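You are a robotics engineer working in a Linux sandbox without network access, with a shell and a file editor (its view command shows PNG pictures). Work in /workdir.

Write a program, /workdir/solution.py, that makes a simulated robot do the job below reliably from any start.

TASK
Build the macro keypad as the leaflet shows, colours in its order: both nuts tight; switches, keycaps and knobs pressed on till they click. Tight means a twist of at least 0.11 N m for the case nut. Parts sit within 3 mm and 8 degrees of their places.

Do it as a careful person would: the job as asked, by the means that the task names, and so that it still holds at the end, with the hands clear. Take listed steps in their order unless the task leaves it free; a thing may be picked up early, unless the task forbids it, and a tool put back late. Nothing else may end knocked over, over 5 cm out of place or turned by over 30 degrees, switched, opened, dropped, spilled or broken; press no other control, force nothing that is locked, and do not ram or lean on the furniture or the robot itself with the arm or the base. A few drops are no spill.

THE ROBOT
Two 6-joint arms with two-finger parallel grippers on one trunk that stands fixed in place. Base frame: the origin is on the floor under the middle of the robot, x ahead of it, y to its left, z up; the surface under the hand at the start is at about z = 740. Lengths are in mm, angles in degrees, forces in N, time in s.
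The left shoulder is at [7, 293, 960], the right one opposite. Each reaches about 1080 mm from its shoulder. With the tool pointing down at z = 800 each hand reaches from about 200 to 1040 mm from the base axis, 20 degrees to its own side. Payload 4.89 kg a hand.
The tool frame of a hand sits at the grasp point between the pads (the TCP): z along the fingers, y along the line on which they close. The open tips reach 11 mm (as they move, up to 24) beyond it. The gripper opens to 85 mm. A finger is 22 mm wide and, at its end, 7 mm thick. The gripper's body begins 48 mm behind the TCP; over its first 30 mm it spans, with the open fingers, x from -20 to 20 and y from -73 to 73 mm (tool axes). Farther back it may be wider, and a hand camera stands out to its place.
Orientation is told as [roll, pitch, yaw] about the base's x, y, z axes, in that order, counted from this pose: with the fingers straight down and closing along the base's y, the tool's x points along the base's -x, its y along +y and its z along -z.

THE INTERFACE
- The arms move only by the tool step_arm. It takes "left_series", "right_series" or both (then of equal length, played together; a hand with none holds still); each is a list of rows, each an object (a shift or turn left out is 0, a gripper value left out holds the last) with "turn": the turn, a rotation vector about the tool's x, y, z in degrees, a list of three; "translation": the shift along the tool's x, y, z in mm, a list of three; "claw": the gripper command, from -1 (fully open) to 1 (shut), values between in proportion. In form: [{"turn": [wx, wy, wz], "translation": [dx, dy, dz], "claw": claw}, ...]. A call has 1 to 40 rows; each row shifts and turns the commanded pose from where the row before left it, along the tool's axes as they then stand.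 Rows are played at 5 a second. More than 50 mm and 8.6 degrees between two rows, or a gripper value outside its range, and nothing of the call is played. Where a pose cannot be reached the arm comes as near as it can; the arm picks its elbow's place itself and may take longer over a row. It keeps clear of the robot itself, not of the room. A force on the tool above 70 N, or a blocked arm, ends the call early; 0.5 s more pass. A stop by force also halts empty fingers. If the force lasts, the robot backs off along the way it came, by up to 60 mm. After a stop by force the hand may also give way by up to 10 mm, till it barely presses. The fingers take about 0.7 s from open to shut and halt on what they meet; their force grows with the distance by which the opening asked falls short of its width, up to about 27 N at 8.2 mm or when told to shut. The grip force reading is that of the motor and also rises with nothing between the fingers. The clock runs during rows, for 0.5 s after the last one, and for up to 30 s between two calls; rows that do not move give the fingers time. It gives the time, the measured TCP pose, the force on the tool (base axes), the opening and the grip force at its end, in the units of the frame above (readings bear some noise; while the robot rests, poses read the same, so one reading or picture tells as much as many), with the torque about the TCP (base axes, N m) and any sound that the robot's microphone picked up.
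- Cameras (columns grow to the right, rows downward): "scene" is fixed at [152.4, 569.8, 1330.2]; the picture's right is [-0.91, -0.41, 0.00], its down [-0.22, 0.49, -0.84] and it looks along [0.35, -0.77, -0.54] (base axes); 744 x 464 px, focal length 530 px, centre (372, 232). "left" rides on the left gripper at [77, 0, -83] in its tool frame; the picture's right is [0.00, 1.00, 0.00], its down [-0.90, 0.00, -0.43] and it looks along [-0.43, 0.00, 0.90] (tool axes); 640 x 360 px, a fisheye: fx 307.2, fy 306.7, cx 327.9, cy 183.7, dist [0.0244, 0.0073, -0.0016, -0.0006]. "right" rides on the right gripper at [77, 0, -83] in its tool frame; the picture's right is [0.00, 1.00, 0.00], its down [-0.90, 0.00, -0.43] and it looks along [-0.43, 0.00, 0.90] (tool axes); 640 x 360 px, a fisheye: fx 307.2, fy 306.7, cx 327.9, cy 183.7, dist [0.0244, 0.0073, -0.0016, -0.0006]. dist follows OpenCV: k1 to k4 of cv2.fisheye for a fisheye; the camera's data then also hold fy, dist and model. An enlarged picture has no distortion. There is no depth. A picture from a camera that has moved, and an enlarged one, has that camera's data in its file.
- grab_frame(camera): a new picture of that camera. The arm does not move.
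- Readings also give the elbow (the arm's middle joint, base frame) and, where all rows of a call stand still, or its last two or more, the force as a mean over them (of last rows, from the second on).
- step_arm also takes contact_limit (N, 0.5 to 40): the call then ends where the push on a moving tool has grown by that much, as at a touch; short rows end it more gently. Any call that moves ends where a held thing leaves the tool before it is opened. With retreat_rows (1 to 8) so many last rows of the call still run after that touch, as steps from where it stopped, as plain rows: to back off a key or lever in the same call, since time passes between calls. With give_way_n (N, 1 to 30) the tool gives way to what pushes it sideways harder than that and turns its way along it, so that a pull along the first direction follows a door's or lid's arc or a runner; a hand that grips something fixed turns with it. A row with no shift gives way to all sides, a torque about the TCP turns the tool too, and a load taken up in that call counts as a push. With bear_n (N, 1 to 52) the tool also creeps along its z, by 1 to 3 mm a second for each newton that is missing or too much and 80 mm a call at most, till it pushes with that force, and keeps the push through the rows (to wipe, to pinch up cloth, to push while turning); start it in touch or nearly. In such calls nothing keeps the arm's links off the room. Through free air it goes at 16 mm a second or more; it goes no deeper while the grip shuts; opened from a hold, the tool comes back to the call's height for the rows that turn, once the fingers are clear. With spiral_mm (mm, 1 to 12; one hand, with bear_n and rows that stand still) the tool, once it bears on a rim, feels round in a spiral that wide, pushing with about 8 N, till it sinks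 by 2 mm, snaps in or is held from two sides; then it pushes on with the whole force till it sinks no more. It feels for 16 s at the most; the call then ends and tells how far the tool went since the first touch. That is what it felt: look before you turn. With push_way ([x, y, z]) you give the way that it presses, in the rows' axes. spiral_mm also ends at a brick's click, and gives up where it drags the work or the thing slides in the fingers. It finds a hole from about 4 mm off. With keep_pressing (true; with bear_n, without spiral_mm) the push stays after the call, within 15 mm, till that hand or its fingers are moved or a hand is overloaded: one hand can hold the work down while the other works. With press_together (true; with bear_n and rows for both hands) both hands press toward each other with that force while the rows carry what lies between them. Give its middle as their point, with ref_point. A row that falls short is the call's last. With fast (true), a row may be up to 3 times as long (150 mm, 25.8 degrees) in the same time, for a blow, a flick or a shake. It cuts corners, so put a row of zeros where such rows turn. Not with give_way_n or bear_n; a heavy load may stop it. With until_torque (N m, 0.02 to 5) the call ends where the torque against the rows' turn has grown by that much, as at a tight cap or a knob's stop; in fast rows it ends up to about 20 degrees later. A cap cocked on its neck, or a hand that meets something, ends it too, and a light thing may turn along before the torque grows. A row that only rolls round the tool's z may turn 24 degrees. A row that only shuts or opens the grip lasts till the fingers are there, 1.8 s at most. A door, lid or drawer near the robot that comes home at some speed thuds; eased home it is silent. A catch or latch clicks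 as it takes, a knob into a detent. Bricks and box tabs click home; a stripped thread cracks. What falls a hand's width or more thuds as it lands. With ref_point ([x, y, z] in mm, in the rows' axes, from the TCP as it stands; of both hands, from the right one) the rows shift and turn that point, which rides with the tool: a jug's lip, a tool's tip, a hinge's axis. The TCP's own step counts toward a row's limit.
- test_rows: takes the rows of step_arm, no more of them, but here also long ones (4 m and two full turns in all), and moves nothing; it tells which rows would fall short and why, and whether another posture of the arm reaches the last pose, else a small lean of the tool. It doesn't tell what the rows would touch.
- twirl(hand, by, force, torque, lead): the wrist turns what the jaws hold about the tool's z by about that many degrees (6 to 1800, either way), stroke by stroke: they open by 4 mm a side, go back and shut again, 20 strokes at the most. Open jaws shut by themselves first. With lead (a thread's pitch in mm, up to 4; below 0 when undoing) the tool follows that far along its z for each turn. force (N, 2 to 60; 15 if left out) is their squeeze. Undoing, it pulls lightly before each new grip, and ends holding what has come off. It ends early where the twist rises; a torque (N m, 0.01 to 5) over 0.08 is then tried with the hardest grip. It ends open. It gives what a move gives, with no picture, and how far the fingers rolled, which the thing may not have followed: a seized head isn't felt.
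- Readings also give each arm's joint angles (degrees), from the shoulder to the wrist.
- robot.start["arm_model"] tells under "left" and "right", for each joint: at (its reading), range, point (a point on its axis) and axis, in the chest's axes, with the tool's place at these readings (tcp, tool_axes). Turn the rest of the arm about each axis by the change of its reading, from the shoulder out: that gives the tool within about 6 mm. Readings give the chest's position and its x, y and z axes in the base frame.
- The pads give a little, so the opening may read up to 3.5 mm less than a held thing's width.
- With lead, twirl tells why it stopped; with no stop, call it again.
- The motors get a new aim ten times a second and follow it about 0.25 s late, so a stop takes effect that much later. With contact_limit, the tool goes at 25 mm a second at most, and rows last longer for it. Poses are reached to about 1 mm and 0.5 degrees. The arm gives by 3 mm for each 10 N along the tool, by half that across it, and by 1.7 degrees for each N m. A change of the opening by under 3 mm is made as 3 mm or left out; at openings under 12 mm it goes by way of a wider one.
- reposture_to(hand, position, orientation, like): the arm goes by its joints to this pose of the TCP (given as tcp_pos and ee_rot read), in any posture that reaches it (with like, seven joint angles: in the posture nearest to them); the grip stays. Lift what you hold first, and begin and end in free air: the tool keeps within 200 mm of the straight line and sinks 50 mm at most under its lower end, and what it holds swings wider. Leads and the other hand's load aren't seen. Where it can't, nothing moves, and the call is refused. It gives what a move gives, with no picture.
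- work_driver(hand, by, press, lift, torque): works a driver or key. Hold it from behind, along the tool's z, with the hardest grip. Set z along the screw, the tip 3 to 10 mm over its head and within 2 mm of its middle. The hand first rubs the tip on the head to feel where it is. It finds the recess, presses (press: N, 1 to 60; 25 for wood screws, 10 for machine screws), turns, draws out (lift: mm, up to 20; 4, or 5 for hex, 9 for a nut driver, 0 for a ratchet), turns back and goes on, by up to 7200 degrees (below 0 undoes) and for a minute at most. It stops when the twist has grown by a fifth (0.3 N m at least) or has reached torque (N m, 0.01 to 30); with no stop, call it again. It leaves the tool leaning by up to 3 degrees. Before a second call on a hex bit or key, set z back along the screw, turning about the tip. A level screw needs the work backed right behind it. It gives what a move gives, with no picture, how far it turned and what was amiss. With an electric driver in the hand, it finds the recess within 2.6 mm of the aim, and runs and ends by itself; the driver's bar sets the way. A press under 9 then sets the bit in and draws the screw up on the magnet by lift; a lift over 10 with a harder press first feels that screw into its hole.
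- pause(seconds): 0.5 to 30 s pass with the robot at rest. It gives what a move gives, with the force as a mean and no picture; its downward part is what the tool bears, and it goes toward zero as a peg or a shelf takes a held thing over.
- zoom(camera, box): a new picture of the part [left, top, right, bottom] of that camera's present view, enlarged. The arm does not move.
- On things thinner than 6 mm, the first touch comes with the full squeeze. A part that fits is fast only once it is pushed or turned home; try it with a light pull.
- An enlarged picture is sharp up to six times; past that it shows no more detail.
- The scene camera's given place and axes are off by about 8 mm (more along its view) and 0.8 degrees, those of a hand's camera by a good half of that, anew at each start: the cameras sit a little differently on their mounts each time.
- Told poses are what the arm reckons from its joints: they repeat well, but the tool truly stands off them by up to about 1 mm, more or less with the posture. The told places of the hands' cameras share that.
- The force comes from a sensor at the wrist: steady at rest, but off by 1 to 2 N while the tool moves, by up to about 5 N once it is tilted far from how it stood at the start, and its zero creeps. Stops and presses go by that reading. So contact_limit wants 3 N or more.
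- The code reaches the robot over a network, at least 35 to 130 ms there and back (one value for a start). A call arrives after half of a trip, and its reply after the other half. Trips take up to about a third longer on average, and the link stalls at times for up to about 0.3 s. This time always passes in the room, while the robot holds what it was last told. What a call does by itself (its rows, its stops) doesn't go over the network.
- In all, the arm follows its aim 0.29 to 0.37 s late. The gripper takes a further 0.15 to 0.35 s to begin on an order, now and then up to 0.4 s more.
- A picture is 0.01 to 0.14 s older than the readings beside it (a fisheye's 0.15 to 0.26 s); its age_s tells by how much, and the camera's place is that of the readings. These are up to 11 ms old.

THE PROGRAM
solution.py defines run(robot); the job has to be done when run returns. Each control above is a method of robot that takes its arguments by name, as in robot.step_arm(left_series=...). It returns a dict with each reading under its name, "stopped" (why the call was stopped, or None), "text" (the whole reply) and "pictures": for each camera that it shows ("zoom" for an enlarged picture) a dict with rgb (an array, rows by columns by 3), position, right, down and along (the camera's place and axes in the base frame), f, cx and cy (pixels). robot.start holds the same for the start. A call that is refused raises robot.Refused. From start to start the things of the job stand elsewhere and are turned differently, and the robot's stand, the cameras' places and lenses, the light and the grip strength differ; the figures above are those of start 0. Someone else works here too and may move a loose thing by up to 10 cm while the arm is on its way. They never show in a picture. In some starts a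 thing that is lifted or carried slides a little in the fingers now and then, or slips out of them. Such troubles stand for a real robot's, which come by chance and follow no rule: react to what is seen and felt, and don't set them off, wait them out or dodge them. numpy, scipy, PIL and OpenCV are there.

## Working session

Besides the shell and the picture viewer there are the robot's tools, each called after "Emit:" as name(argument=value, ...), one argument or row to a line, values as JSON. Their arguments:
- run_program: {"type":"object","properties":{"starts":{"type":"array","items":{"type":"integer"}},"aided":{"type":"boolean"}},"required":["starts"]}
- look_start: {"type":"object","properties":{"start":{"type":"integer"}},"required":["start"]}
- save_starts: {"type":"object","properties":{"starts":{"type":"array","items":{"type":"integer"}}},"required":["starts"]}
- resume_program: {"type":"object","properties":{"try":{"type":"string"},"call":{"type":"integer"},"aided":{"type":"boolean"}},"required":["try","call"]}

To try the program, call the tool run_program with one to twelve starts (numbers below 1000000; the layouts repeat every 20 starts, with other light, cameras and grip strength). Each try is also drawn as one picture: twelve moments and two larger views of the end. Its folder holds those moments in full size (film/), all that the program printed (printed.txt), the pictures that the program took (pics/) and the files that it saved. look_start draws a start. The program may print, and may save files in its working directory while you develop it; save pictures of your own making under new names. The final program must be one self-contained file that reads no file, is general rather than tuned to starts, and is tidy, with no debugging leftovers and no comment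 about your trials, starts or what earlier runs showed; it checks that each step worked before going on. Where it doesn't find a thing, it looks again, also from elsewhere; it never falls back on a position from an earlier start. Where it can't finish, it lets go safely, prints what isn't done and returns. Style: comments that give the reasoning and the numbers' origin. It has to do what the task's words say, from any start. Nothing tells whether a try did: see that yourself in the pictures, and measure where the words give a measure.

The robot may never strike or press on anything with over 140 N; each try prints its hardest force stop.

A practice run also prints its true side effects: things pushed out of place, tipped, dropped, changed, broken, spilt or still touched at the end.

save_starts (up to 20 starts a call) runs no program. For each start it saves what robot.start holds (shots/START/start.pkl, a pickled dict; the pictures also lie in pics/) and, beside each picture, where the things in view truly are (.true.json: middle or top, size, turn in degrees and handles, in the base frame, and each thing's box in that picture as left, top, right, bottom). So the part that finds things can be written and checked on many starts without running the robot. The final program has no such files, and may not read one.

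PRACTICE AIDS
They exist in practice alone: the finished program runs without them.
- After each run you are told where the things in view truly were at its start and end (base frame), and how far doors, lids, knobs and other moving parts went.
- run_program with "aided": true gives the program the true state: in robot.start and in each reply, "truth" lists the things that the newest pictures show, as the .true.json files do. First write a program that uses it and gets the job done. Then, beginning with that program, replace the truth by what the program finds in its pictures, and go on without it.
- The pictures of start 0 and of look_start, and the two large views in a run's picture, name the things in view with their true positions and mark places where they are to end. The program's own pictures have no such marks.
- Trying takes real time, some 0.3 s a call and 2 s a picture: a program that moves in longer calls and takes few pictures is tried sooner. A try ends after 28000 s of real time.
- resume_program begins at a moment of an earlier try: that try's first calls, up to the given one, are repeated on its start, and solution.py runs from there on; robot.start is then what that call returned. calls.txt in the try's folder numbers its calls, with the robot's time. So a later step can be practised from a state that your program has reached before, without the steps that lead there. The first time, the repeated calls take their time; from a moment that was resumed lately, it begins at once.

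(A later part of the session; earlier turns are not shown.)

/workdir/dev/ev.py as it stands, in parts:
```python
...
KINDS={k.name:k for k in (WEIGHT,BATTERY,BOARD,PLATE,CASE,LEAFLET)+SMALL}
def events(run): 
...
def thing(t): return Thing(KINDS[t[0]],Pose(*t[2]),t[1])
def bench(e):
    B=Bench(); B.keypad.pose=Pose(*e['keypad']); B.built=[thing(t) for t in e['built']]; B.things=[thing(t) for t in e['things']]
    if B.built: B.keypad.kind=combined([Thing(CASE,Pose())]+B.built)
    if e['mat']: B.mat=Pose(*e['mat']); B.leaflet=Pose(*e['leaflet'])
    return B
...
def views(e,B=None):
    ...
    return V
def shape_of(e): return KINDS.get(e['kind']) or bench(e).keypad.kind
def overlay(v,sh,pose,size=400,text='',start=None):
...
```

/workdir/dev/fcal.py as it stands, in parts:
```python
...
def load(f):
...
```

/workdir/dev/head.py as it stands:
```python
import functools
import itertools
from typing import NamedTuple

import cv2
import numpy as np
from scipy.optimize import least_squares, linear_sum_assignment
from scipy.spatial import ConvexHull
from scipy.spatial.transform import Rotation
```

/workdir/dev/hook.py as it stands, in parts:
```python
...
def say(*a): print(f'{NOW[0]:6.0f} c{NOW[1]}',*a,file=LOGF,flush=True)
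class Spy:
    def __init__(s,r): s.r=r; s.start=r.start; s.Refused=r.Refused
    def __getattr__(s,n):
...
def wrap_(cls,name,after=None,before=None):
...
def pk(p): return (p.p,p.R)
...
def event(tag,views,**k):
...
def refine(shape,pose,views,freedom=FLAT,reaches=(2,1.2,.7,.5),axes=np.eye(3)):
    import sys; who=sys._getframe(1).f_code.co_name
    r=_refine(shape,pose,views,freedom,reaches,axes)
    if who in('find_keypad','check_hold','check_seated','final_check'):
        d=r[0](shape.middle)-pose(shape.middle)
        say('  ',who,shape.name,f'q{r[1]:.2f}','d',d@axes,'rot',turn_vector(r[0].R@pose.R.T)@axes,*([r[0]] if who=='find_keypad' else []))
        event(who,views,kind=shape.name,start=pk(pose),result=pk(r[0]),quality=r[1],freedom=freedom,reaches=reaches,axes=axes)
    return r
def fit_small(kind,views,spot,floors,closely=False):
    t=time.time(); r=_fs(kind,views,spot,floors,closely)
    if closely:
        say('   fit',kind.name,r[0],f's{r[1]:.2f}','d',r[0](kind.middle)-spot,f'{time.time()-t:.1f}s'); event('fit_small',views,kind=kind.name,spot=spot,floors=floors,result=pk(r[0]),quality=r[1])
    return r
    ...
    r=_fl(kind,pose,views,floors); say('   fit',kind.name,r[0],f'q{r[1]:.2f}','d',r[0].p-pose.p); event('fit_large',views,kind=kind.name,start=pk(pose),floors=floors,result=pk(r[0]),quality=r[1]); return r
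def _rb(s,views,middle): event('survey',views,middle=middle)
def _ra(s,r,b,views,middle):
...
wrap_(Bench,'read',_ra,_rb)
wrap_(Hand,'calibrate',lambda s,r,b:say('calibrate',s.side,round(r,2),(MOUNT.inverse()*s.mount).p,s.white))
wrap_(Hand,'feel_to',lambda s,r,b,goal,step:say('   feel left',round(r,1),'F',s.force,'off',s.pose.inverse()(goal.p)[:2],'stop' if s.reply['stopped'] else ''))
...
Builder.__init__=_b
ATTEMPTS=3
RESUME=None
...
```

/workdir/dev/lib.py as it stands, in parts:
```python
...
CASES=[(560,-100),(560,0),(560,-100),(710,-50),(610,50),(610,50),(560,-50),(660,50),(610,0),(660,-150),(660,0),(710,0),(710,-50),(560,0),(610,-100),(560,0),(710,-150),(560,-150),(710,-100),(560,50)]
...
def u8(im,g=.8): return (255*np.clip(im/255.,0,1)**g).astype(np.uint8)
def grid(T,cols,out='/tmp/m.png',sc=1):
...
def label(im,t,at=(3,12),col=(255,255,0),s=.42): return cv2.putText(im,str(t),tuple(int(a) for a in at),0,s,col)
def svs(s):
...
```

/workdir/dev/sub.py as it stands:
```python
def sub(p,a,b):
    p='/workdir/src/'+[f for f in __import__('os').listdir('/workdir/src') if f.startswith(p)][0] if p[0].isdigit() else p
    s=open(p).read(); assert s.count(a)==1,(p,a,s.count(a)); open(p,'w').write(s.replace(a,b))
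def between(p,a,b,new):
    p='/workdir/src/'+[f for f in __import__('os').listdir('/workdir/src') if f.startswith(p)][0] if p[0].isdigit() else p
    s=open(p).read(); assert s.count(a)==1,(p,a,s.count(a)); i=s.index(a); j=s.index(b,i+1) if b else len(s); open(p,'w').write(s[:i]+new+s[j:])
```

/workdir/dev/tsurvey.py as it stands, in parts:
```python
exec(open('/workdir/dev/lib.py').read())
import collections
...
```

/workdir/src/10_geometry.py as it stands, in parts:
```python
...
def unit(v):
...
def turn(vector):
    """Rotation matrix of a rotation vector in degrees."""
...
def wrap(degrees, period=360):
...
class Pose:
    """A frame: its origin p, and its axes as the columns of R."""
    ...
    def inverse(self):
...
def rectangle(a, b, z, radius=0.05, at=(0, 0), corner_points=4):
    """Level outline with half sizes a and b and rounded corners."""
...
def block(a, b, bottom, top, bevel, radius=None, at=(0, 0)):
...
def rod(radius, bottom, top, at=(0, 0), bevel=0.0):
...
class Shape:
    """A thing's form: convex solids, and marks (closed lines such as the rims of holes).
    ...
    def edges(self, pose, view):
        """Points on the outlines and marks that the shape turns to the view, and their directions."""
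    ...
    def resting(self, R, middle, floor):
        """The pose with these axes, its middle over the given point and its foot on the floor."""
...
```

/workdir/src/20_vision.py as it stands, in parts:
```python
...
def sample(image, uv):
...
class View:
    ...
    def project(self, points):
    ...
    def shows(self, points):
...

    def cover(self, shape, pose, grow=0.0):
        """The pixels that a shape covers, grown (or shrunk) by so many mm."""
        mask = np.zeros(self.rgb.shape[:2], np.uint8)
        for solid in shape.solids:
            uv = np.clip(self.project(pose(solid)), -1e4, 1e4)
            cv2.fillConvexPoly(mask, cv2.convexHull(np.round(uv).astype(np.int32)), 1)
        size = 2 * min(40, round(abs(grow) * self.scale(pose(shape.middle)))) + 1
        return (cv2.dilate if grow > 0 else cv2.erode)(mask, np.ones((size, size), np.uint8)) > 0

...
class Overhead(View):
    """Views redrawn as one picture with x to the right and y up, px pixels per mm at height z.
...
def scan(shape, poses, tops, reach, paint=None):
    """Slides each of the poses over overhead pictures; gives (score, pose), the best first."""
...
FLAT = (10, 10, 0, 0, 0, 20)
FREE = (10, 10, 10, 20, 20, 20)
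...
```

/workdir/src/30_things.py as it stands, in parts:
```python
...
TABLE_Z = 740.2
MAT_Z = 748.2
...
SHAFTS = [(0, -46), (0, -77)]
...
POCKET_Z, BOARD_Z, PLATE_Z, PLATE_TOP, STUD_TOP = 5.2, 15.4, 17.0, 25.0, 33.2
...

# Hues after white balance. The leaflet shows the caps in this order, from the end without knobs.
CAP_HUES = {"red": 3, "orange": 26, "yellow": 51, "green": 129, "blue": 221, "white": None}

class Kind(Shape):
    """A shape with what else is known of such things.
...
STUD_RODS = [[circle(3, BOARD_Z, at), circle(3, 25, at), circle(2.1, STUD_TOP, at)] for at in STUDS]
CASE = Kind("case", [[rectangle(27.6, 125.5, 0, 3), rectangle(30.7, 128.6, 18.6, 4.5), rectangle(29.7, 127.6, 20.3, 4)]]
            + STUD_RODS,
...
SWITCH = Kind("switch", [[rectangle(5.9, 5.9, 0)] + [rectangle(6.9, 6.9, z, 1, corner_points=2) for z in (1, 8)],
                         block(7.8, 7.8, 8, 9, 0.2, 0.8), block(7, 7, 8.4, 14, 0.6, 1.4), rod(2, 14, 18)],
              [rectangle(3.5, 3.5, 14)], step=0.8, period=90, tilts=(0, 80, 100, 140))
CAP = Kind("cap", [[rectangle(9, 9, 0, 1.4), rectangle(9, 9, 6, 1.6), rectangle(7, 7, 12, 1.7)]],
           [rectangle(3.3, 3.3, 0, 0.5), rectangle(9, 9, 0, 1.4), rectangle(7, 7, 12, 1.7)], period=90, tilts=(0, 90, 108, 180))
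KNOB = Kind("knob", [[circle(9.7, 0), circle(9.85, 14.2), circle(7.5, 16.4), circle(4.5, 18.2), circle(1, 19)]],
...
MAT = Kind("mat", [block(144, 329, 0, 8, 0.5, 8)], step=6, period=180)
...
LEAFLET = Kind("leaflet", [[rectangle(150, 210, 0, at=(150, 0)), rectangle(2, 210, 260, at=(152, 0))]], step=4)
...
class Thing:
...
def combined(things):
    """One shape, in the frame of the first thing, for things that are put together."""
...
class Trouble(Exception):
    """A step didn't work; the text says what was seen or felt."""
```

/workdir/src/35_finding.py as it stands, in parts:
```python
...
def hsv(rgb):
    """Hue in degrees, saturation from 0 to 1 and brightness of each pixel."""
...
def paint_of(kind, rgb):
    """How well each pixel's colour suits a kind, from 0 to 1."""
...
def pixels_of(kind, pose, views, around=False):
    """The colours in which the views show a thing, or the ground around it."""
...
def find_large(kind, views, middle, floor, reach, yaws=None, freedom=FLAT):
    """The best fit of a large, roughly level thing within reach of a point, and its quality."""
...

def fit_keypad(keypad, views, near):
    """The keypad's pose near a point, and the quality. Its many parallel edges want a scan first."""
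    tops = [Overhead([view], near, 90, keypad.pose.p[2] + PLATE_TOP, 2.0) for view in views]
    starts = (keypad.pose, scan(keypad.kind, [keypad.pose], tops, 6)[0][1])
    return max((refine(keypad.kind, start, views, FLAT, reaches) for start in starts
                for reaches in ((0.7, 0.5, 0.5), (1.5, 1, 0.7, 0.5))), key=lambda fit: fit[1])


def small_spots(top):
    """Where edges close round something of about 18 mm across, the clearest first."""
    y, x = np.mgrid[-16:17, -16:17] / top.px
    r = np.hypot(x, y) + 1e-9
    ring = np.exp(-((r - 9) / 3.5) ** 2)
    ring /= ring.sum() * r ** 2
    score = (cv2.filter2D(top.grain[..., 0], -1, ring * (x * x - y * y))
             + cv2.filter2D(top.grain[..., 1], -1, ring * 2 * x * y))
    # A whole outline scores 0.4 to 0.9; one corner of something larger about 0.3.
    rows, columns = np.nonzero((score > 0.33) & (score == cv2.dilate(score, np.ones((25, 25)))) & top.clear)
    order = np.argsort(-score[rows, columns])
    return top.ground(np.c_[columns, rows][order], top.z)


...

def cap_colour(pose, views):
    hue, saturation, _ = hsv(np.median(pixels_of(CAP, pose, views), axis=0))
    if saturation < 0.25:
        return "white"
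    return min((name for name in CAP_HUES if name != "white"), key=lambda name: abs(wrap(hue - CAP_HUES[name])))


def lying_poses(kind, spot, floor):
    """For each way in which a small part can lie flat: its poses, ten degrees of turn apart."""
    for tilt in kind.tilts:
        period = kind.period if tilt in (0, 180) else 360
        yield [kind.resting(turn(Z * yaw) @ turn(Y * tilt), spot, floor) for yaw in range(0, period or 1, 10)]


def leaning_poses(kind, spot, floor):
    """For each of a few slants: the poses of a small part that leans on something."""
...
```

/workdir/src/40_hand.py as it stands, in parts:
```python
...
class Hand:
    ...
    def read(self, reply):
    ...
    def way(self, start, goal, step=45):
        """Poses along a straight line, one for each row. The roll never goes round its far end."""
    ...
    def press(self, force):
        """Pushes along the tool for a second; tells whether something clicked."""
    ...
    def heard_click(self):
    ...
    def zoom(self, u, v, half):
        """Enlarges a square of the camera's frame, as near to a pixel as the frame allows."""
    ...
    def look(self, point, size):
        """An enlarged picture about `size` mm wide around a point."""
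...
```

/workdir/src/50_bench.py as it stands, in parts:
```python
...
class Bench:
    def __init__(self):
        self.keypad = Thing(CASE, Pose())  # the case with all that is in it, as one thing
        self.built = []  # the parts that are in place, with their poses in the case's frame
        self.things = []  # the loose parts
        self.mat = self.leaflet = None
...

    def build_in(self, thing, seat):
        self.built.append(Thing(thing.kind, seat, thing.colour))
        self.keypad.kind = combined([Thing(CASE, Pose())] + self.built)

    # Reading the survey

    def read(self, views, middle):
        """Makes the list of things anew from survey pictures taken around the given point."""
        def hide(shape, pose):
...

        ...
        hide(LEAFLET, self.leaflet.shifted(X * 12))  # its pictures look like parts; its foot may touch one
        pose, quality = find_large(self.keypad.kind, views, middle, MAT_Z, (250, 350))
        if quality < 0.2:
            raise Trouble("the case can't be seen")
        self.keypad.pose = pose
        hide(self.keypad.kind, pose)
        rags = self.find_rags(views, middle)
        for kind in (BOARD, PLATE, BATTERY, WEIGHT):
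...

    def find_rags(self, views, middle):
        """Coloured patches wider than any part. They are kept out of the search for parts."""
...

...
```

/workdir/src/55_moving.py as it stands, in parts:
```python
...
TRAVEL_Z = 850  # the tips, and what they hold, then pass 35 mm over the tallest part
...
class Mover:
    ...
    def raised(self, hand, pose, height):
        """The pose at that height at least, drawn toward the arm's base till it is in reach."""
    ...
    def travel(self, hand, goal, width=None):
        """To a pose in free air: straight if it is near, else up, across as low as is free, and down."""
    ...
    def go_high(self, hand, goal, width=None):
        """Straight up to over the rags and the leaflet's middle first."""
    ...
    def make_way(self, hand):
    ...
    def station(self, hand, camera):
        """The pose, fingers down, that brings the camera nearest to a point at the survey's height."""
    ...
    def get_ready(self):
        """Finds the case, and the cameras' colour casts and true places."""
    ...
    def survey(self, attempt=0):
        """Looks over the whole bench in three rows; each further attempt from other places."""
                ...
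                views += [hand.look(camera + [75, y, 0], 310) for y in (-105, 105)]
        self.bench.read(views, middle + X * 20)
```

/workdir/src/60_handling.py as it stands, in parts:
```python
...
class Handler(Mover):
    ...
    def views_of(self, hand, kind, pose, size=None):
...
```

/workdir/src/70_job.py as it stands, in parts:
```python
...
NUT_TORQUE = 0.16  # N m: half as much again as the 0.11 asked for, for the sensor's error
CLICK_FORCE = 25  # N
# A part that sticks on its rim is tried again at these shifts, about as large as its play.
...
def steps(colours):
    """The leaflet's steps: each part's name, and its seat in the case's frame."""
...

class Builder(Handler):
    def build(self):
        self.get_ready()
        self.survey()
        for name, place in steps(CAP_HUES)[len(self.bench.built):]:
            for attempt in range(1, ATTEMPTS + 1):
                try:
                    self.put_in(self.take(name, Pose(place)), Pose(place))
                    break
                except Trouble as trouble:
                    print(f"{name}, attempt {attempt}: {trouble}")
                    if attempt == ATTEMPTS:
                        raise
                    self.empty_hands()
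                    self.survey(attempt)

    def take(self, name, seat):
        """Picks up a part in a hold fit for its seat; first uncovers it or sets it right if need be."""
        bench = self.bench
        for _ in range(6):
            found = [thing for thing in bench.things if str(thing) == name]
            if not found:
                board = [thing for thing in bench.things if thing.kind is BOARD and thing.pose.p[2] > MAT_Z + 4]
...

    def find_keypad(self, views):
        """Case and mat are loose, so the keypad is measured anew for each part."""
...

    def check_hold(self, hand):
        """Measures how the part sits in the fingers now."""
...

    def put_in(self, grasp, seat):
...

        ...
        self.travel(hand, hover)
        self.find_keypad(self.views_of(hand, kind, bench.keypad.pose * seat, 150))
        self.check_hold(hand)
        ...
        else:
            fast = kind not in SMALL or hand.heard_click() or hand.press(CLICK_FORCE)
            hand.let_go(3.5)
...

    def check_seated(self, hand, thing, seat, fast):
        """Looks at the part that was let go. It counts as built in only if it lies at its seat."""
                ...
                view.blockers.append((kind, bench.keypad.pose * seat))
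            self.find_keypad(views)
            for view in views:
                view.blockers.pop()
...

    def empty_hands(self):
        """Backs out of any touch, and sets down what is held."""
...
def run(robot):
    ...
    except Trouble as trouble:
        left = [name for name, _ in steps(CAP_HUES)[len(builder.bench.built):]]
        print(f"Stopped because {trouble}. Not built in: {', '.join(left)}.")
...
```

View /tmp/m.png

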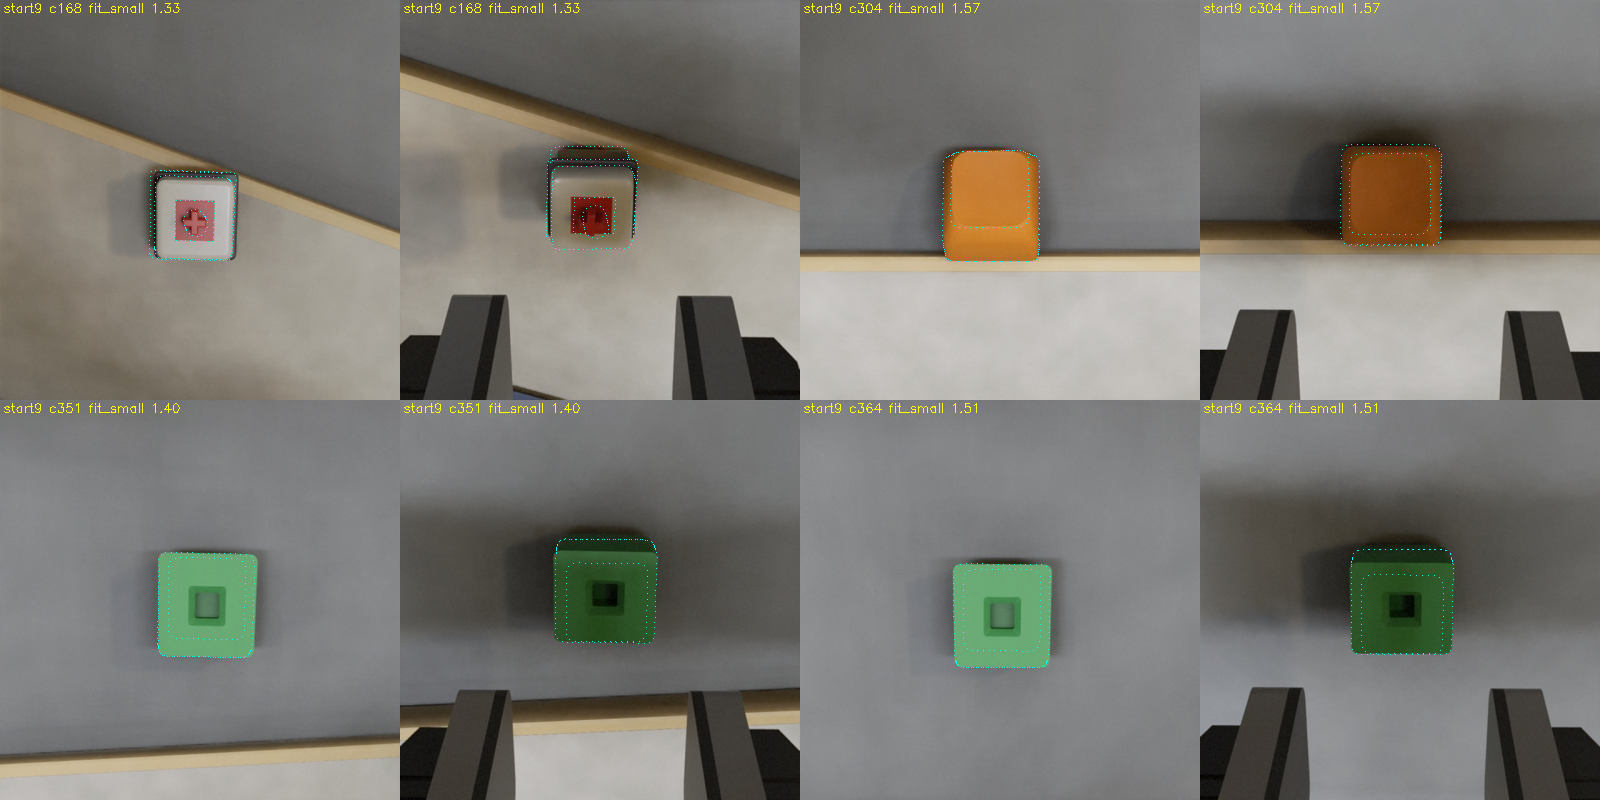

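```bash
cd /workdir; export OMP_NUM_THREADS=1 OPENBLAS_NUM_THREADS=1; cat > /tmp/e.py <<'E'
exec(open('/workdir/dev/sub.py').read())
sub('30','''block(7, 7, 8.4, 14, 0.6, 1.4), rod(2, 14, 18)],
              [rectangle(3.5, 3.5, 14)], step=0.8, period=90, tilts=(0, 80, 100, 140))
''','''block(7, 7, 8.4, 14, 0.6, 1.4),
                         block(3.5, 3.5, 13.9, 14.1, 0.05), rod(2, 14, 18)], step=0.8, period=90, tilts=(0, 80, 100, 140))
SWITCH_COLOURS = [(30, 30, 30)] * 2 + [(200, 200, 200)] + [(170, 50, 50)] * 2  # of its solids
''')
sub('30','''CASE = Kind("case",''','''PINS = Kind("pins", STUD_RODS + [rod(3, PLATE_TOP, BOARD_Z + 20.6, at, 0.6) for at in SHAFTS])  # they pass the plate
CASE = Kind("case",''')
sub('20','''    def cover(self, shape, pose, grow=0.0):''','''    def outline(self, points):
        return cv2.convexHull(np.round(np.clip(self.project(points), -1e4, 1e4)).astype(np.int32))

    def cover(self, shape, pose, grow=0.0):''')
sub('20','''            uv = np.clip(self.project(pose(solid)), -1e4, 1e4)
            cv2.fillConvexPoly(mask, cv2.convexHull(np.round(uv).astype(np.int32)), 1)
''','''            cv2.fillConvexPoly(mask, self.outline(pose(solid)), 1)
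''')
between('35','def fit_small(',None,'''def switch_colours_met(pose, views):
    """How well a switch's black, white and red are met, up to 1. Its edges alone are ambiguous."""
    scores = []
    for view in views:
        eye = pose.inverse()(view.camera.p)
        drawn = np.zeros(view.rgb.shape, np.uint8)
        for solid, colour in sorted(zip(SWITCH.solids, SWITCH_COLOURS), key=lambda pair: -abs(pair[0][:, 2].mean() - eye[2])):
            cv2.fillConvexPoly(drawn, view.outline(pose(solid)), colour)
        a, b = (np.append(np.sqrt(np.float32(image[drawn[..., 0] > 0])), 0) for image in (drawn, view.rgb))
        scores.append(unit(a - a.mean()) @ unit(b - b.mean()))
    return np.mean(scores)


def fit_small(kind, views, spot, floors, closely=False):
    """How a small part lies at a spot, and a score (over 1 if it is there).

    Only close views from two sides can show that it leans.
    """
    def fit(start, freedom, reaches):
        pose, quality = refine(kind, start, views, freedom, reaches)
        colours = switch_colours_met(pose, views) - 0.7 if kind is SWITCH else 0
        return pose, scan(kind, [pose], tops, 0)[0][0] + quality + colours

    tops = [Overhead([view], spot, 30, spot[2], 2.0 if closely else 1.5) for view in views]
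    reaches = (1.5, 1, 0.7, 0.5) if closely else (1.5, 1)
    fits = [fit(scan(kind, poses, tops, 7)[0][1], FLAT, reaches)
            for floor in floors for poses in lying_poses(kind, spot, floor)]
    fits = [(pose, score - 0.06 * (pose.tilt > 1)) for pose, score in fits]  # most parts stand upright
    if closely:
        rough = [scan(kind, poses, tops, 6)[0] for poses in leaning_poses(kind, spot, min(floors))]
        for start, _ in sorted(fits, key=lambda fit: -fit[1])[:2] + [(pose, 0) for _, pose in rough]:
            pose, score = fit(start, FREE, (3, 2) + reaches)
            foot = pose(kind.points)[:, 2].min()
            floor = min(floors, key=lambda z: abs(z - foot))
            flat = min(kind.tilts, key=lambda tilt: abs(tilt - pose.tilt))
            if abs(flat - pose.tilt) < 9 and abs(foot - floor) < 3:  # within what two views can tell
                R = turn(unit(np.cross(Z, pose.R[:, 2])) * (flat - pose.tilt)) @ pose.R
                pose = refine(kind, kind.resting(R, pose(kind.middle), floor), views, FLAT, reaches)[0]
            # More freedom always fits better, and a part rarely floats.
            fits.append((pose, score - 0.12 - min(0.2, 0.03 * max(0, abs(foot - floor) - 1.5))))
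    return max(fits, key=lambda fit: fit[1])
''')
between('35','def fit_keypad(','def small_spots','''def fit_keypad(shape, pose, views, near):
    """The keypad's pose near a point, and the quality. Its many parallel edges want a scan first."""
    tops = [Overhead([view], near, 90, pose.p[2] + PLATE_TOP, 2.0) for view in views]
    return max((refine(shape, start, views, FLAT, reaches) for start in (pose, scan(shape, [pose], tops, 6)[0][1])
                for reaches in ((0.7, 0.5, 0.5), (1.5, 1, 0.7, 0.5))), key=lambda fit: fit[1])


''')
sub('50','''        self.built = []  #''','''        self.face = CASE  # what shows on top of it, which is what the next part has to meet
        self.built = []  #''')
sub('50','''        self.keypad.kind = combined([Thing(CASE, Pose())] + self.built)
''','''        self.keypad.kind = combined([Thing(CASE, Pose())] + self.built)
        on_top = [part for part in self.built if part.pose.p[2] >= PLATE_Z]
        self.face = combined([Thing(PINS, Pose())] + on_top) if on_top else self.keypad.kind
''')
between('70','    def find_keypad(','    def check_hold','''    def find_keypad(self, views, seat):
        """Case and mat are loose, so the keypad is measured anew around each seat."""
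        keypad = self.bench.keypad
        pose, quality = fit_keypad(self.bench.face, keypad.pose, views, keypad.pose(seat.p))
        if quality < 0.4:
            raise Trouble("the keypad isn't where it was")
        keypad.pose = pose

''')
sub('70','bench.keypad.pose * seat, 150))','bench.keypad.pose * seat, 150), seat)')
sub('70','            self.find_keypad(views)\n','            self.find_keypad(views, seat)\n')
sub('/workdir/dev/hook.py',"def _rb(s,views,middle)","""_fk=fit_keypad
def fit_keypad(shape,pose,views,near):
    r=_fk(shape,pose,views,near); loc=pose.inverse()(near)
    say('   keypad',f'q{r[1]:.2f}','d',(r[0](loc)-near)[:2],r[0]); event('find_keypad',views,kind='face',start=pk(pose),near=near,result=pk(r[0]),quality=r[1]); return r
def _rb(s,views,middle)""")
sub('/workdir/dev/ev.py',"    if B.built: B.keypad.kind=combined([Thing(CASE,Pose())]+B.built)\n","    bb,B.built=B.built,[]\n    if bb: B.built=bb[:-1]; B.build_in(bb[-1],bb[-1].pose)\n")
sub('/workdir/dev/ev.py',"KINDS.get(e['kind']) or bench(e).keypad.kind","KINDS.get(e['kind']) or bench(e).face")
E
python /tmp/e.py; cat > /tmp/t2.py <<'E'
exec(open('/workdir/dev/ev.py').read())
for run in ('021_start9',):
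    for e in events(run):
        if e['tag']!='fit_small' or e['views'][-1]['id']>380: continue
        k=KINDS[e['kind']]; V=views(e); t=time.time(); p,s=fit_small(k,V,e['spot'],e['floors'],True); t=time.time()-t
        x=''
        if k is SWITCH: x=[round(switch_colours_met(refine(k,scan(k,P,[Overhead([v],e['spot'],30,e['spot'][2],2.) for v in V],7)[0][1],V)[0],V),2) for P in lying_poses(k,e['spot'],e['floors'][0])]
        print(e['views'][-1]['id'],k.name,p,round(s,2),f'{t:.1f}s',x)
E
python /tmp/t2.py; python dev/tsurvey.py 0 2 4 6 8 10 12 14 16 18 > /tmp/a.txt & python dev/tsurvey.py 1 3 5 7 9 11 13 15 17 19 > /tmp/b.txt; wait; cat /tmp/a.txt /tmp/b.txt
```

```text
134 nut [ 753.2 -318.   748.2] y5.7 t0.0 1.7 0.6s 
152 nut [ 820.9 -446.1  748.2] y-3.2 t0.0 1.61 0.6s 
170 switch [577.5 -57.8 748.2] y18.8 t0.0 1.39 2.1s [np.float64(0.72), np.float64(-0.08), np.float64(0.12), np.float64(-0.37)]
183 switch [534.  -53.8 740.2] y30.8 t0.0 1.67 2.1s [np.float64(0.81), np.float64(0.28), np.float64(-0.28), np.float64(-0.58)]
200 switch [553.8  62.2 740.2] y85.1 t0.0 1.69 2.2s [np.float64(0.82), np.float64(0.46), np.float64(-0.39), np.float64(-0.53)]
217 switch [480.1 -32.3 740.2] y80.9 t0.0 1.67 2.0s [np.float64(0.84), np.float64(0.25), np.float64(0.18), np.float64(-0.54)]
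236 switch [576.2 174.6 748.2] y51.3 t0.0 1.61 2.0s [np.float64(0.79), np.float64(-0.19), np.float64(0.08), np.float64(-0.52)]
253 switch [685.3 176.3 748.2] y48.4 t0.0 1.68 2.0s [np.float64(0.82), np.float64(-0.01), np.float64(0.21), np.float64(-0.42)]
270 switch [615.  180.6 748.2] y1.9 t0.0 1.63 2.5s [np.float64(0.77), np.float64(0.03), np.float64(-0.09), np.float64(-0.59)]
289 cap [ 648.6 -392.2  748.2] y68.0 t0.0 1.7 1.3s 
306 cap [ 561.3 -206.1  744.8] y-180.0 t28.7 1.52 1.2s 
319 cap [ 519.9 -235.6  740.2] y-0.2 t0.0 1.72 1.2s 
336 cap [ 572.8 -445.   748.2] y52.8 t0.0 1.67 1.5s 
353 cap [ 540.5 -356.7  752.2] y7.1 t180.0 1.46 1.2s 
366 cap [ 504.2 -310.4  752.2] y90.0 t180.0 1.61 1.2s 
379 cap [ 502.6 -265.6  752.2] y180.0 t180.0 1.61 1.2s 
0 20 [-2.  3.] 0 bo:1/-0 pl:0/-0 we:0/-0 ba:1/0 {}
2 20 [-2.  3.] 0 bo:1/-0 pl:0/-0 we:1/0 ba:1/0 {}
4 22 [-2.  3.] 1 bo:8/0 pl:- we:1/-1 ba:1/-0 {}
6 20 [-2.  3.] 1 bo:1/0 pl:1/0 we:1/-0 ba:- {}
8 20 [-2.  3.] 1 bo:3/-0 pl:- we:0/0 ba:1/0 {}
10 20 [-3.  3.] 0 bo:3/0 pl:2/-0 we:2/1 ba:2/-1 {}
12 20 [-1.  4.] 0 bo:1/0 pl:2/0 we:2/0 ba:2/0 {}
14 22 [-1.  3.] 1 bo:1/-0 pl:- we:2/1 ba:1/0 {}
16 20 [-1.  3.] 0 bo:0/0 pl:1/0 we:- ba:- {'nut': 1}
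18 21 [-3.  3.] 1 bo:2/1 pl:2/0 we:2/0 ba:2/1 {}
1 20 [-2.  3.] -1 bo:1/-0 pl:0/-0 we:1/1 ba:0/0 {}
3 22 [-2.  4.] 1 bo:1/-0 pl:2/0 we:1/1 ba:2/-0 {}
5 20 [-1.  4.] 0 bo:1/0 pl:1/0 we:1/-1 ba:5/2 {}
7 19 [-2.  4.] 0 bo:1/-0 pl:1/-0 we:1/-0 ba:1/0 {}
9 22 [-3.  4.] 1 bo:2/0 pl:2/0 we:1/1 ba:2/1 {}
11 21 [-3.  2.] 0 bo:4/-0 pl:2/0 we:1/0 ba:1/-0 {}
13 20 [-2.  3.] -179 bo:2/0 pl:1/-0 we:1/-0 ba:5/-0 {}
15 21 [-2.  3.] -1 bo:1/-0 pl:1/-0 we:1/0 ba:0/0 {}
17 19 [-0.  3.] 0 bo:2/-0 pl:2/0 we:- ba:2/0 {}
19 19 [-3.  2.] 1 bo:1/0 pl:1/0 we:- ba:2/0 {}
```

```bash
cd /workdir; export OMP_NUM_THREADS=1 OPENBLAS_NUM_THREADS=1; cat > /tmp/t3.py <<'E'
exec(open('/workdir/dev/lib.py').read())
T=[]
for s in range(20):
    V=svs(s); c=np.r_[np.array(CASES[s],float)+[-2,3.5],MAT_Z]
    r=[]
    for yaw in (0,180):
        p=Pose(c,turn(Z*yaw)); vs=[v for v in V if v.shows(CASE.edges(p,v)[0]).mean()>.15]
        p,q=refine(CASE,p,vs,FLAT,(3,2,1.5,1)); 
        inner=Shape([[x] for x in STUD_RODS and [np.vstack(r_) for r_ in STUD_RODS]],CASE.marks[1:],1.)
        r.append((round(q,3),round(refine(inner,p,vs,(.3,.3,0,0,0,.1),(1.5,1))[1],2)))
    print(s,r,len(vs))
    if s in (13,): T+=[u8(v.rgb,.6) for v in vs[:2]]
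grid(T,2)
E
python /tmp/t3.py
```

```text
0 [(0.393, 0.43), (0.301, 0.15)] 5
1 [(0.327, 0.38), (0.261, 0.14)] 5
2 [(0.416, 0.53), (0.296, 0.13)] 4
3 [(0.386, 0.51), (0.281, 0.19)] 5
4 [(0.37, 0.4), (0.296, 0.16)] 5
5 [(0.35, 0.41), (0.209, 0.14)] 5
6 [(0.359, 0.46), (0.265, 0.15)] 4
7 [(0.431, 0.5), (0.317, 0.14)] 4
8 [(0.348, 0.34), (0.296, 0.17)] 5
9 [(0.432, 0.48), (0.321, 0.14)] 4
10 [(0.365, 0.44), (0.25, 0.17)] 5
11 [(0.395, 0.48), (0.286, 0.17)] 5
12 [(0.289, 0.26), (0.273, 0.19)] 4
13 [(0.329, 0.3), (0.281, 0.15)] 5
14 [(0.404, 0.5), (0.276, 0.15)] 4
15 [(0.346, 0.39), (0.271, 0.15)] 5
16 [(0.373, 0.42), (0.304, 0.16)] 4
17 [(0.308, 0.36), (0.24, 0.15)] 5
18 [(0.412, 0.39), (0.349, 0.18)] 5
19 [(0.331, 0.33), (0.281, 0.13)] 5
```

View /tmp/m.png

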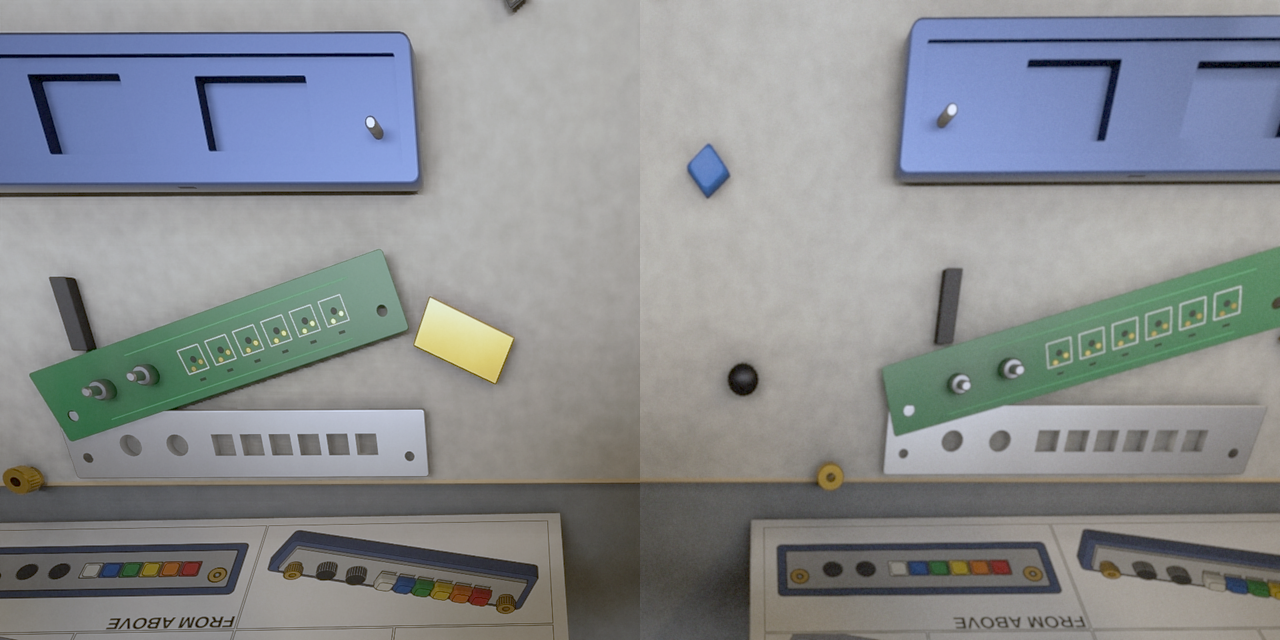

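```bash
cd /workdir; export OMP_NUM_THREADS=1 OPENBLAS_NUM_THREADS=1; cat > /tmp/t3.py <<'E'
exec(open('/workdir/dev/lib.py').read())
T=[]; L={}
for s in range(20):
    V=svs(s); c=np.r_[np.array(CASES[s],float)+[-2,3.5],MAT_Z]
    st=Shape(STUD_RODS)
    r=[round(float(paint_of(CASE,pixels_of(st,Pose(c,turn(Z*yaw)),V)).mean()),2) for yaw in (0,180)]
    square=np.arange(-8,9.); middle=c+X*20
    mat=find_large(MAT,V,middle,TABLE_Z,(130,200),square)[0]
    lf=find_large(LEAFLET,V,mat((144+45,0,0)),TABLE_Z,(35,120),square)[0]; L[s]=(lf.p,lf.R)
    up,y=np.mgrid[70:0:-.5,220:-220:-.5]
    P=lf(np.stack([up*.5,y,up*.866],-1))
    best=max(V,key=lambda v:v.shows(lf(np.c_[np.full(20,15),np.linspace(-200,-50,20),np.full(20,26)])).mean())
    im=u8(sample(best.rgb,best.project(P)),.6)[:,400:]
    T.append(label(im.copy(),f'{s} {(lf.p-c)[:2].round()} {lf.yaw:.1f}',col=(255,0,0)))
    print(s,r,end='; ')
pickle.dump(L,open('/tmp/leaf.pkl','wb'))
grid(T,3)
E
python /tmp/t3.py
```

```text
0 [0.19, 0.96]; 1 [0.18, 0.96]; 2 [0.14, 0.96]; 3 [0.22, 0.96]; 4 [0.17, 0.95]; 5 [0.23, 0.96]; 6 [0.18, 0.96]; 7 [0.17, 0.95]; 8 [0.22, 0.96]; 9 [0.13, 0.97]; 10 [0.24, 0.96]; 11 [0.2, 0.97]; 12 [0.32, 0.95]; 13 [0.26, 0.95]; 14 [0.25, 0.96]; 15 [0.14, 0.97]; 16 [0.22, 0.97]; 17 [0.28, 0.95]; 18 [0.19, 0.97]; 19 [0.3, 0.96]; 
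```

View /tmp/m.png

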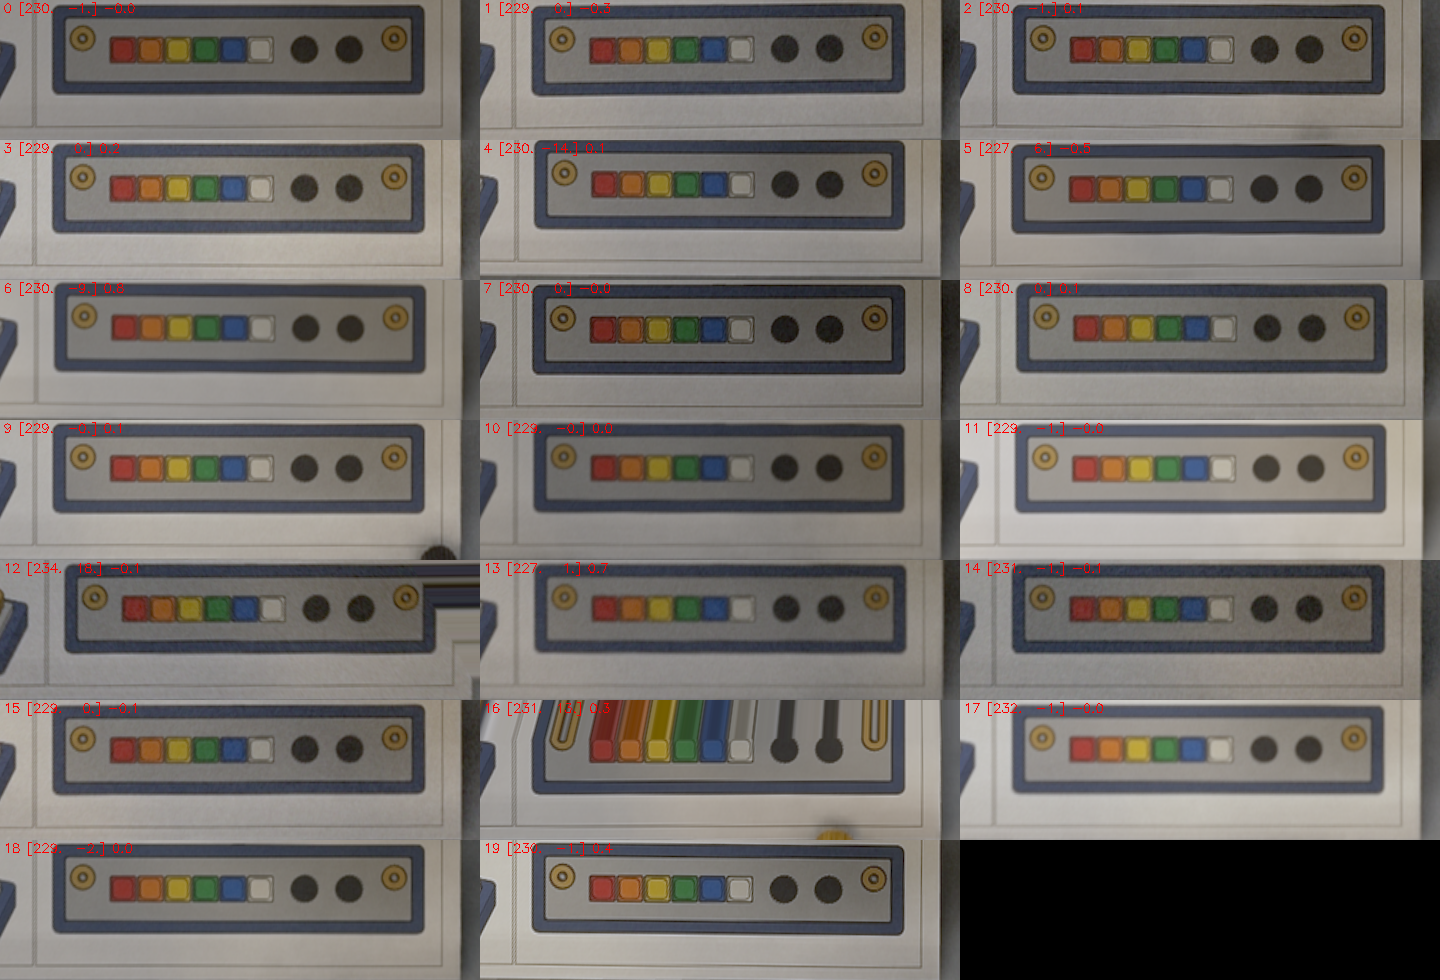

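```bash
cd /workdir; export OMP_NUM_THREADS=1 OPENBLAS_NUM_THREADS=1; cat > /tmp/e.py <<'E'
exec(open('/workdir/dev/sub.py').read())
sub('30','''# Hues after white balance. The leaflet shows the caps in this order, from the end without knobs.
''','''# Hues after white balance.
''')
between('35','def cap_colour(','def lying_poses','''def colour_name(rgb):
    hue, saturation, _ = hsv(rgb)
    if saturation < 0.25:
        return "white"
    return min((name for name in CAP_HUES if name != "white"), key=lambda name: abs(wrap(hue - CAP_HUES[name])))


def cap_colour(pose, views):
    return colour_name(np.median(pixels_of(CAP, pose, views), axis=0))


def leaflet_colours(leaflet, view):
    """The caps' colours in the leaflet's picture "from above", from the end without knobs.

    It is at the sheet's lower right, with the knobs 22 mm apart and the keys 13.8 mm apart.
    """
    up, right = np.mgrid[30:61, 0:181]
    sheet = leaflet(np.stack([0.5 * up, -right, 0.866 * up], -1))
    picture = cv2.blur(sample(view.rgb, view.project(sheet)), (7, 7))
    value = picture.max(2)
    column, row = cv2.minMaxLoc(value[5:-5, 118:148] + value[5:-5, 140:170])[2]  # where both knobs are black
    return [colour_name(picture[5 + row, round(118 + column - 91.5 + 13.8 * k)]) for k in range(6)]


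''')
sub('50','''        pose, quality = find_large(self.keypad.kind, views, middle, MAT_Z, (250, 350))
        if quality < 0.2:
            raise Trouble("the case can't be seen")
        self.keypad.pose = pose
        hide(self.keypad.kind, pose)
''','''        self.find_case(views, middle)
        hide(self.keypad.kind, self.keypad.pose)
''')
sub('50','''    def find_rags(self''','''    def find_case(self, views, middle):
        pose, quality = find_large(self.keypad.kind, views, middle, MAT_Z, (250, 350))
        if quality < 0.2:
            raise Trouble("the case can't be seen")
        # Its outline is the same both ways round. While it is empty its bright studs tell the way.
        ends = (pose, pose * Pose(R=turn(Z * 180)))
        if self.built:
            self.keypad.pose = min(ends, key=lambda end: abs(wrap(end.yaw - self.keypad.pose.yaw)))
        else:
            studs = Shape(STUD_RODS)
            self.keypad.pose = min(ends, key=lambda end: paint_of(CASE, pixels_of(studs, end, views)).mean())

    def find_rags(self''')
sub('55','''        self.bench.read(views, middle + X * 20)
''','''        self.bench.read(views, middle + X * 20)

    def read_leaflet(self):
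        """The order of the caps' colours. A reading counts if it names each colour once."""
        picture = self.bench.leaflet((23, -90, 39))
        for back, hand in itertools.product((120, 170, 220), reversed(self.hands)):
            self.make_way(hand)
            self.go_high(hand, self.station(hand, picture - X * back))
            colours = leaflet_colours(self.bench.leaflet, hand.look(picture, 240))
            if sorted(colours) == sorted(CAP_HUES):
                return colours
        raise Trouble("the leaflet can't be read")
''')
between('70','class Builder(','    def take(','''class Builder(Handler):
    def __init__(self, robot):
        super().__init__(robot)
        self.steps = steps(CAP_HUES)  # until the leaflet is read

    def build(self):
        self.get_ready()
        self.survey()
        self.steps = steps(self.read_leaflet())
        for name, place in self.steps[len(self.bench.built):]:
            for attempt in range(1, ATTEMPTS + 1):
                try:
                    self.put_in(self.take(name, Pose(place)), Pose(place))
                    break
                except Trouble as trouble:
                    print(f"{name}, attempt {attempt}: {trouble}")
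                    if attempt == ATTEMPTS:
                        raise
                    self.empty_hands()
                    self.survey(attempt)

''')
sub('70','steps(CAP_HUES)[len(builder.bench.built):]','builder.steps[len(builder.bench.built):]')
sub('70','''hand.heard_click() or hand.press(CLICK_FORCE)''','''hand.heard_click() or any(hand.press(force) for force in CLICK_FORCES)''')
sub('70','''CLICK_FORCE = 25  # N''','''CLICK_FORCES = (22, 32)  # N: push fits take 6 to 30''')
between('70','    def check_seated(','    def empty_hands','''    def seat_error(self, hand, kind, seat):
        """Looks at a seat: how far from it the part lies (infinite if it isn't seen there)."""
        bench = self.bench
        views = self.views_of(hand, kind, bench.keypad.pose * seat, 110 if kind.radius < 100 else None)
        if kind.radius < 100:
            for view in views:
                view.blockers.append((kind, bench.keypad.pose * seat))
            self.find_keypad(views, seat)
            for view in views:
                view.blockers.pop()
        for view in views:
            view.blockers.append((bench.keypad.kind, bench.keypad.pose))
        expected = bench.keypad.pose * seat
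        pose, quality = refine(kind, expected, views, (0.5, 0.5, 3, 2, 2, 2), (3, 2, 1.2, 0.7, 0.5))
        return np.linalg.norm(pose(kind.middle) - expected(kind.middle)) if quality > 0.35 else np.inf

    def check_seated(self, hand, thing, seat, fast):
        """Looks at the part that was let go, in doubt also from straight above."""
        if self.seat_error(hand, thing.kind, seat) > 2.2:
            self.travel(hand, self.raised(hand, hand.aim * Pose((-55, 0, -15)), TRAVEL_Z))
            fast &= self.seat_error(hand, thing.kind, seat) < 3
        if not fast:
            raise Trouble(f"the {thing} isn't home")
        self.bench.build_in(thing, seat)

''')
sub('/workdir/dev/hook.py',"('find_keypad','check_hold','check_seated','final_check')","('check_hold','seat_error','final_check')")
sub('/workdir/dev/hook.py',"wrap_(Hand,'calibrate'","wrap_(Mover,'read_leaflet',lambda s,r,b:say('leaflet',r))\nwrap_(Hand,'calibrate'")
sub('/workdir/dev/hook.py',"""            snd=""","""            if n=='zoom' and s.prev=='step_arm' and 32<NOW[1]<200 and SETTLE:
                s.r.pause(seconds=0.6); o2=s.r.zoom(**k); NOW[1]+=2
                a,b=(x['pictures']['zoom']['rgb'].mean(2)[100:400,170:470].astype(np.float32) for x in (o,o2))
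                say('   settle',np.round(cv2.phaseCorrelate(cv2.GaussianBlur(a,(0,0),1.5),cv2.GaussianBlur(b,(0,0),1.5),cv2.createHanningWindow((300,300),cv2.CV_32F))[0],1),np.array(o2[k['camera']+'_tcp_pos'])-o[k['camera']+'_tcp_pos'],round(o['pictures']['zoom']['f'])); o=o2
            s.prev=n
            snd=""")
sub('/workdir/dev/hook.py',"ATTEMPTS=3","ATTEMPTS=3; SETTLE=True")
sub('/workdir/dev/hook.py',"s.Refused=r.Refused","s.Refused=r.Refused; s.prev=None")
E
python /tmp/e.py; cat > /tmp/t3.py <<'E'
exec(open('/workdir/dev/lib.py').read())
L=pickle.load(open('/tmp/leaf.pkl','rb'))
for s in range(20):
    V=svs(s); lf=Pose(*L[s])
    best=max(V,key=lambda v:v.shows(lf(np.c_[np.full(20,15),np.linspace(-200,-50,20),np.full(20,26)])).mean())
    print(s,''.join(c[0] for c in leaflet_colours(lf,best)),end='; ')
E
python /tmp/t3.py; python dev/tsurvey.py 13; python dev/build.py
```

```text
0 roygbw; 1 roygbw; 2 roygbw; 3 roygbw; 4 roygbw; 5 roygbw; 6 roygbw; 7 roygbw; 8 roygbw; 9 roygbw; 10 roygbw; 11 roygbw; 12 roygbw; 13 roygbw; 14 roygbw; 15 roygbw; 16 roygbw; 17 roygbw; 18 roygbw; 19 roygbw; 13 19 [-2.  3.] 1 bo:2/0 pl:1/-0 we:1/-0 ba:5/-0 {}
1777 lines
```

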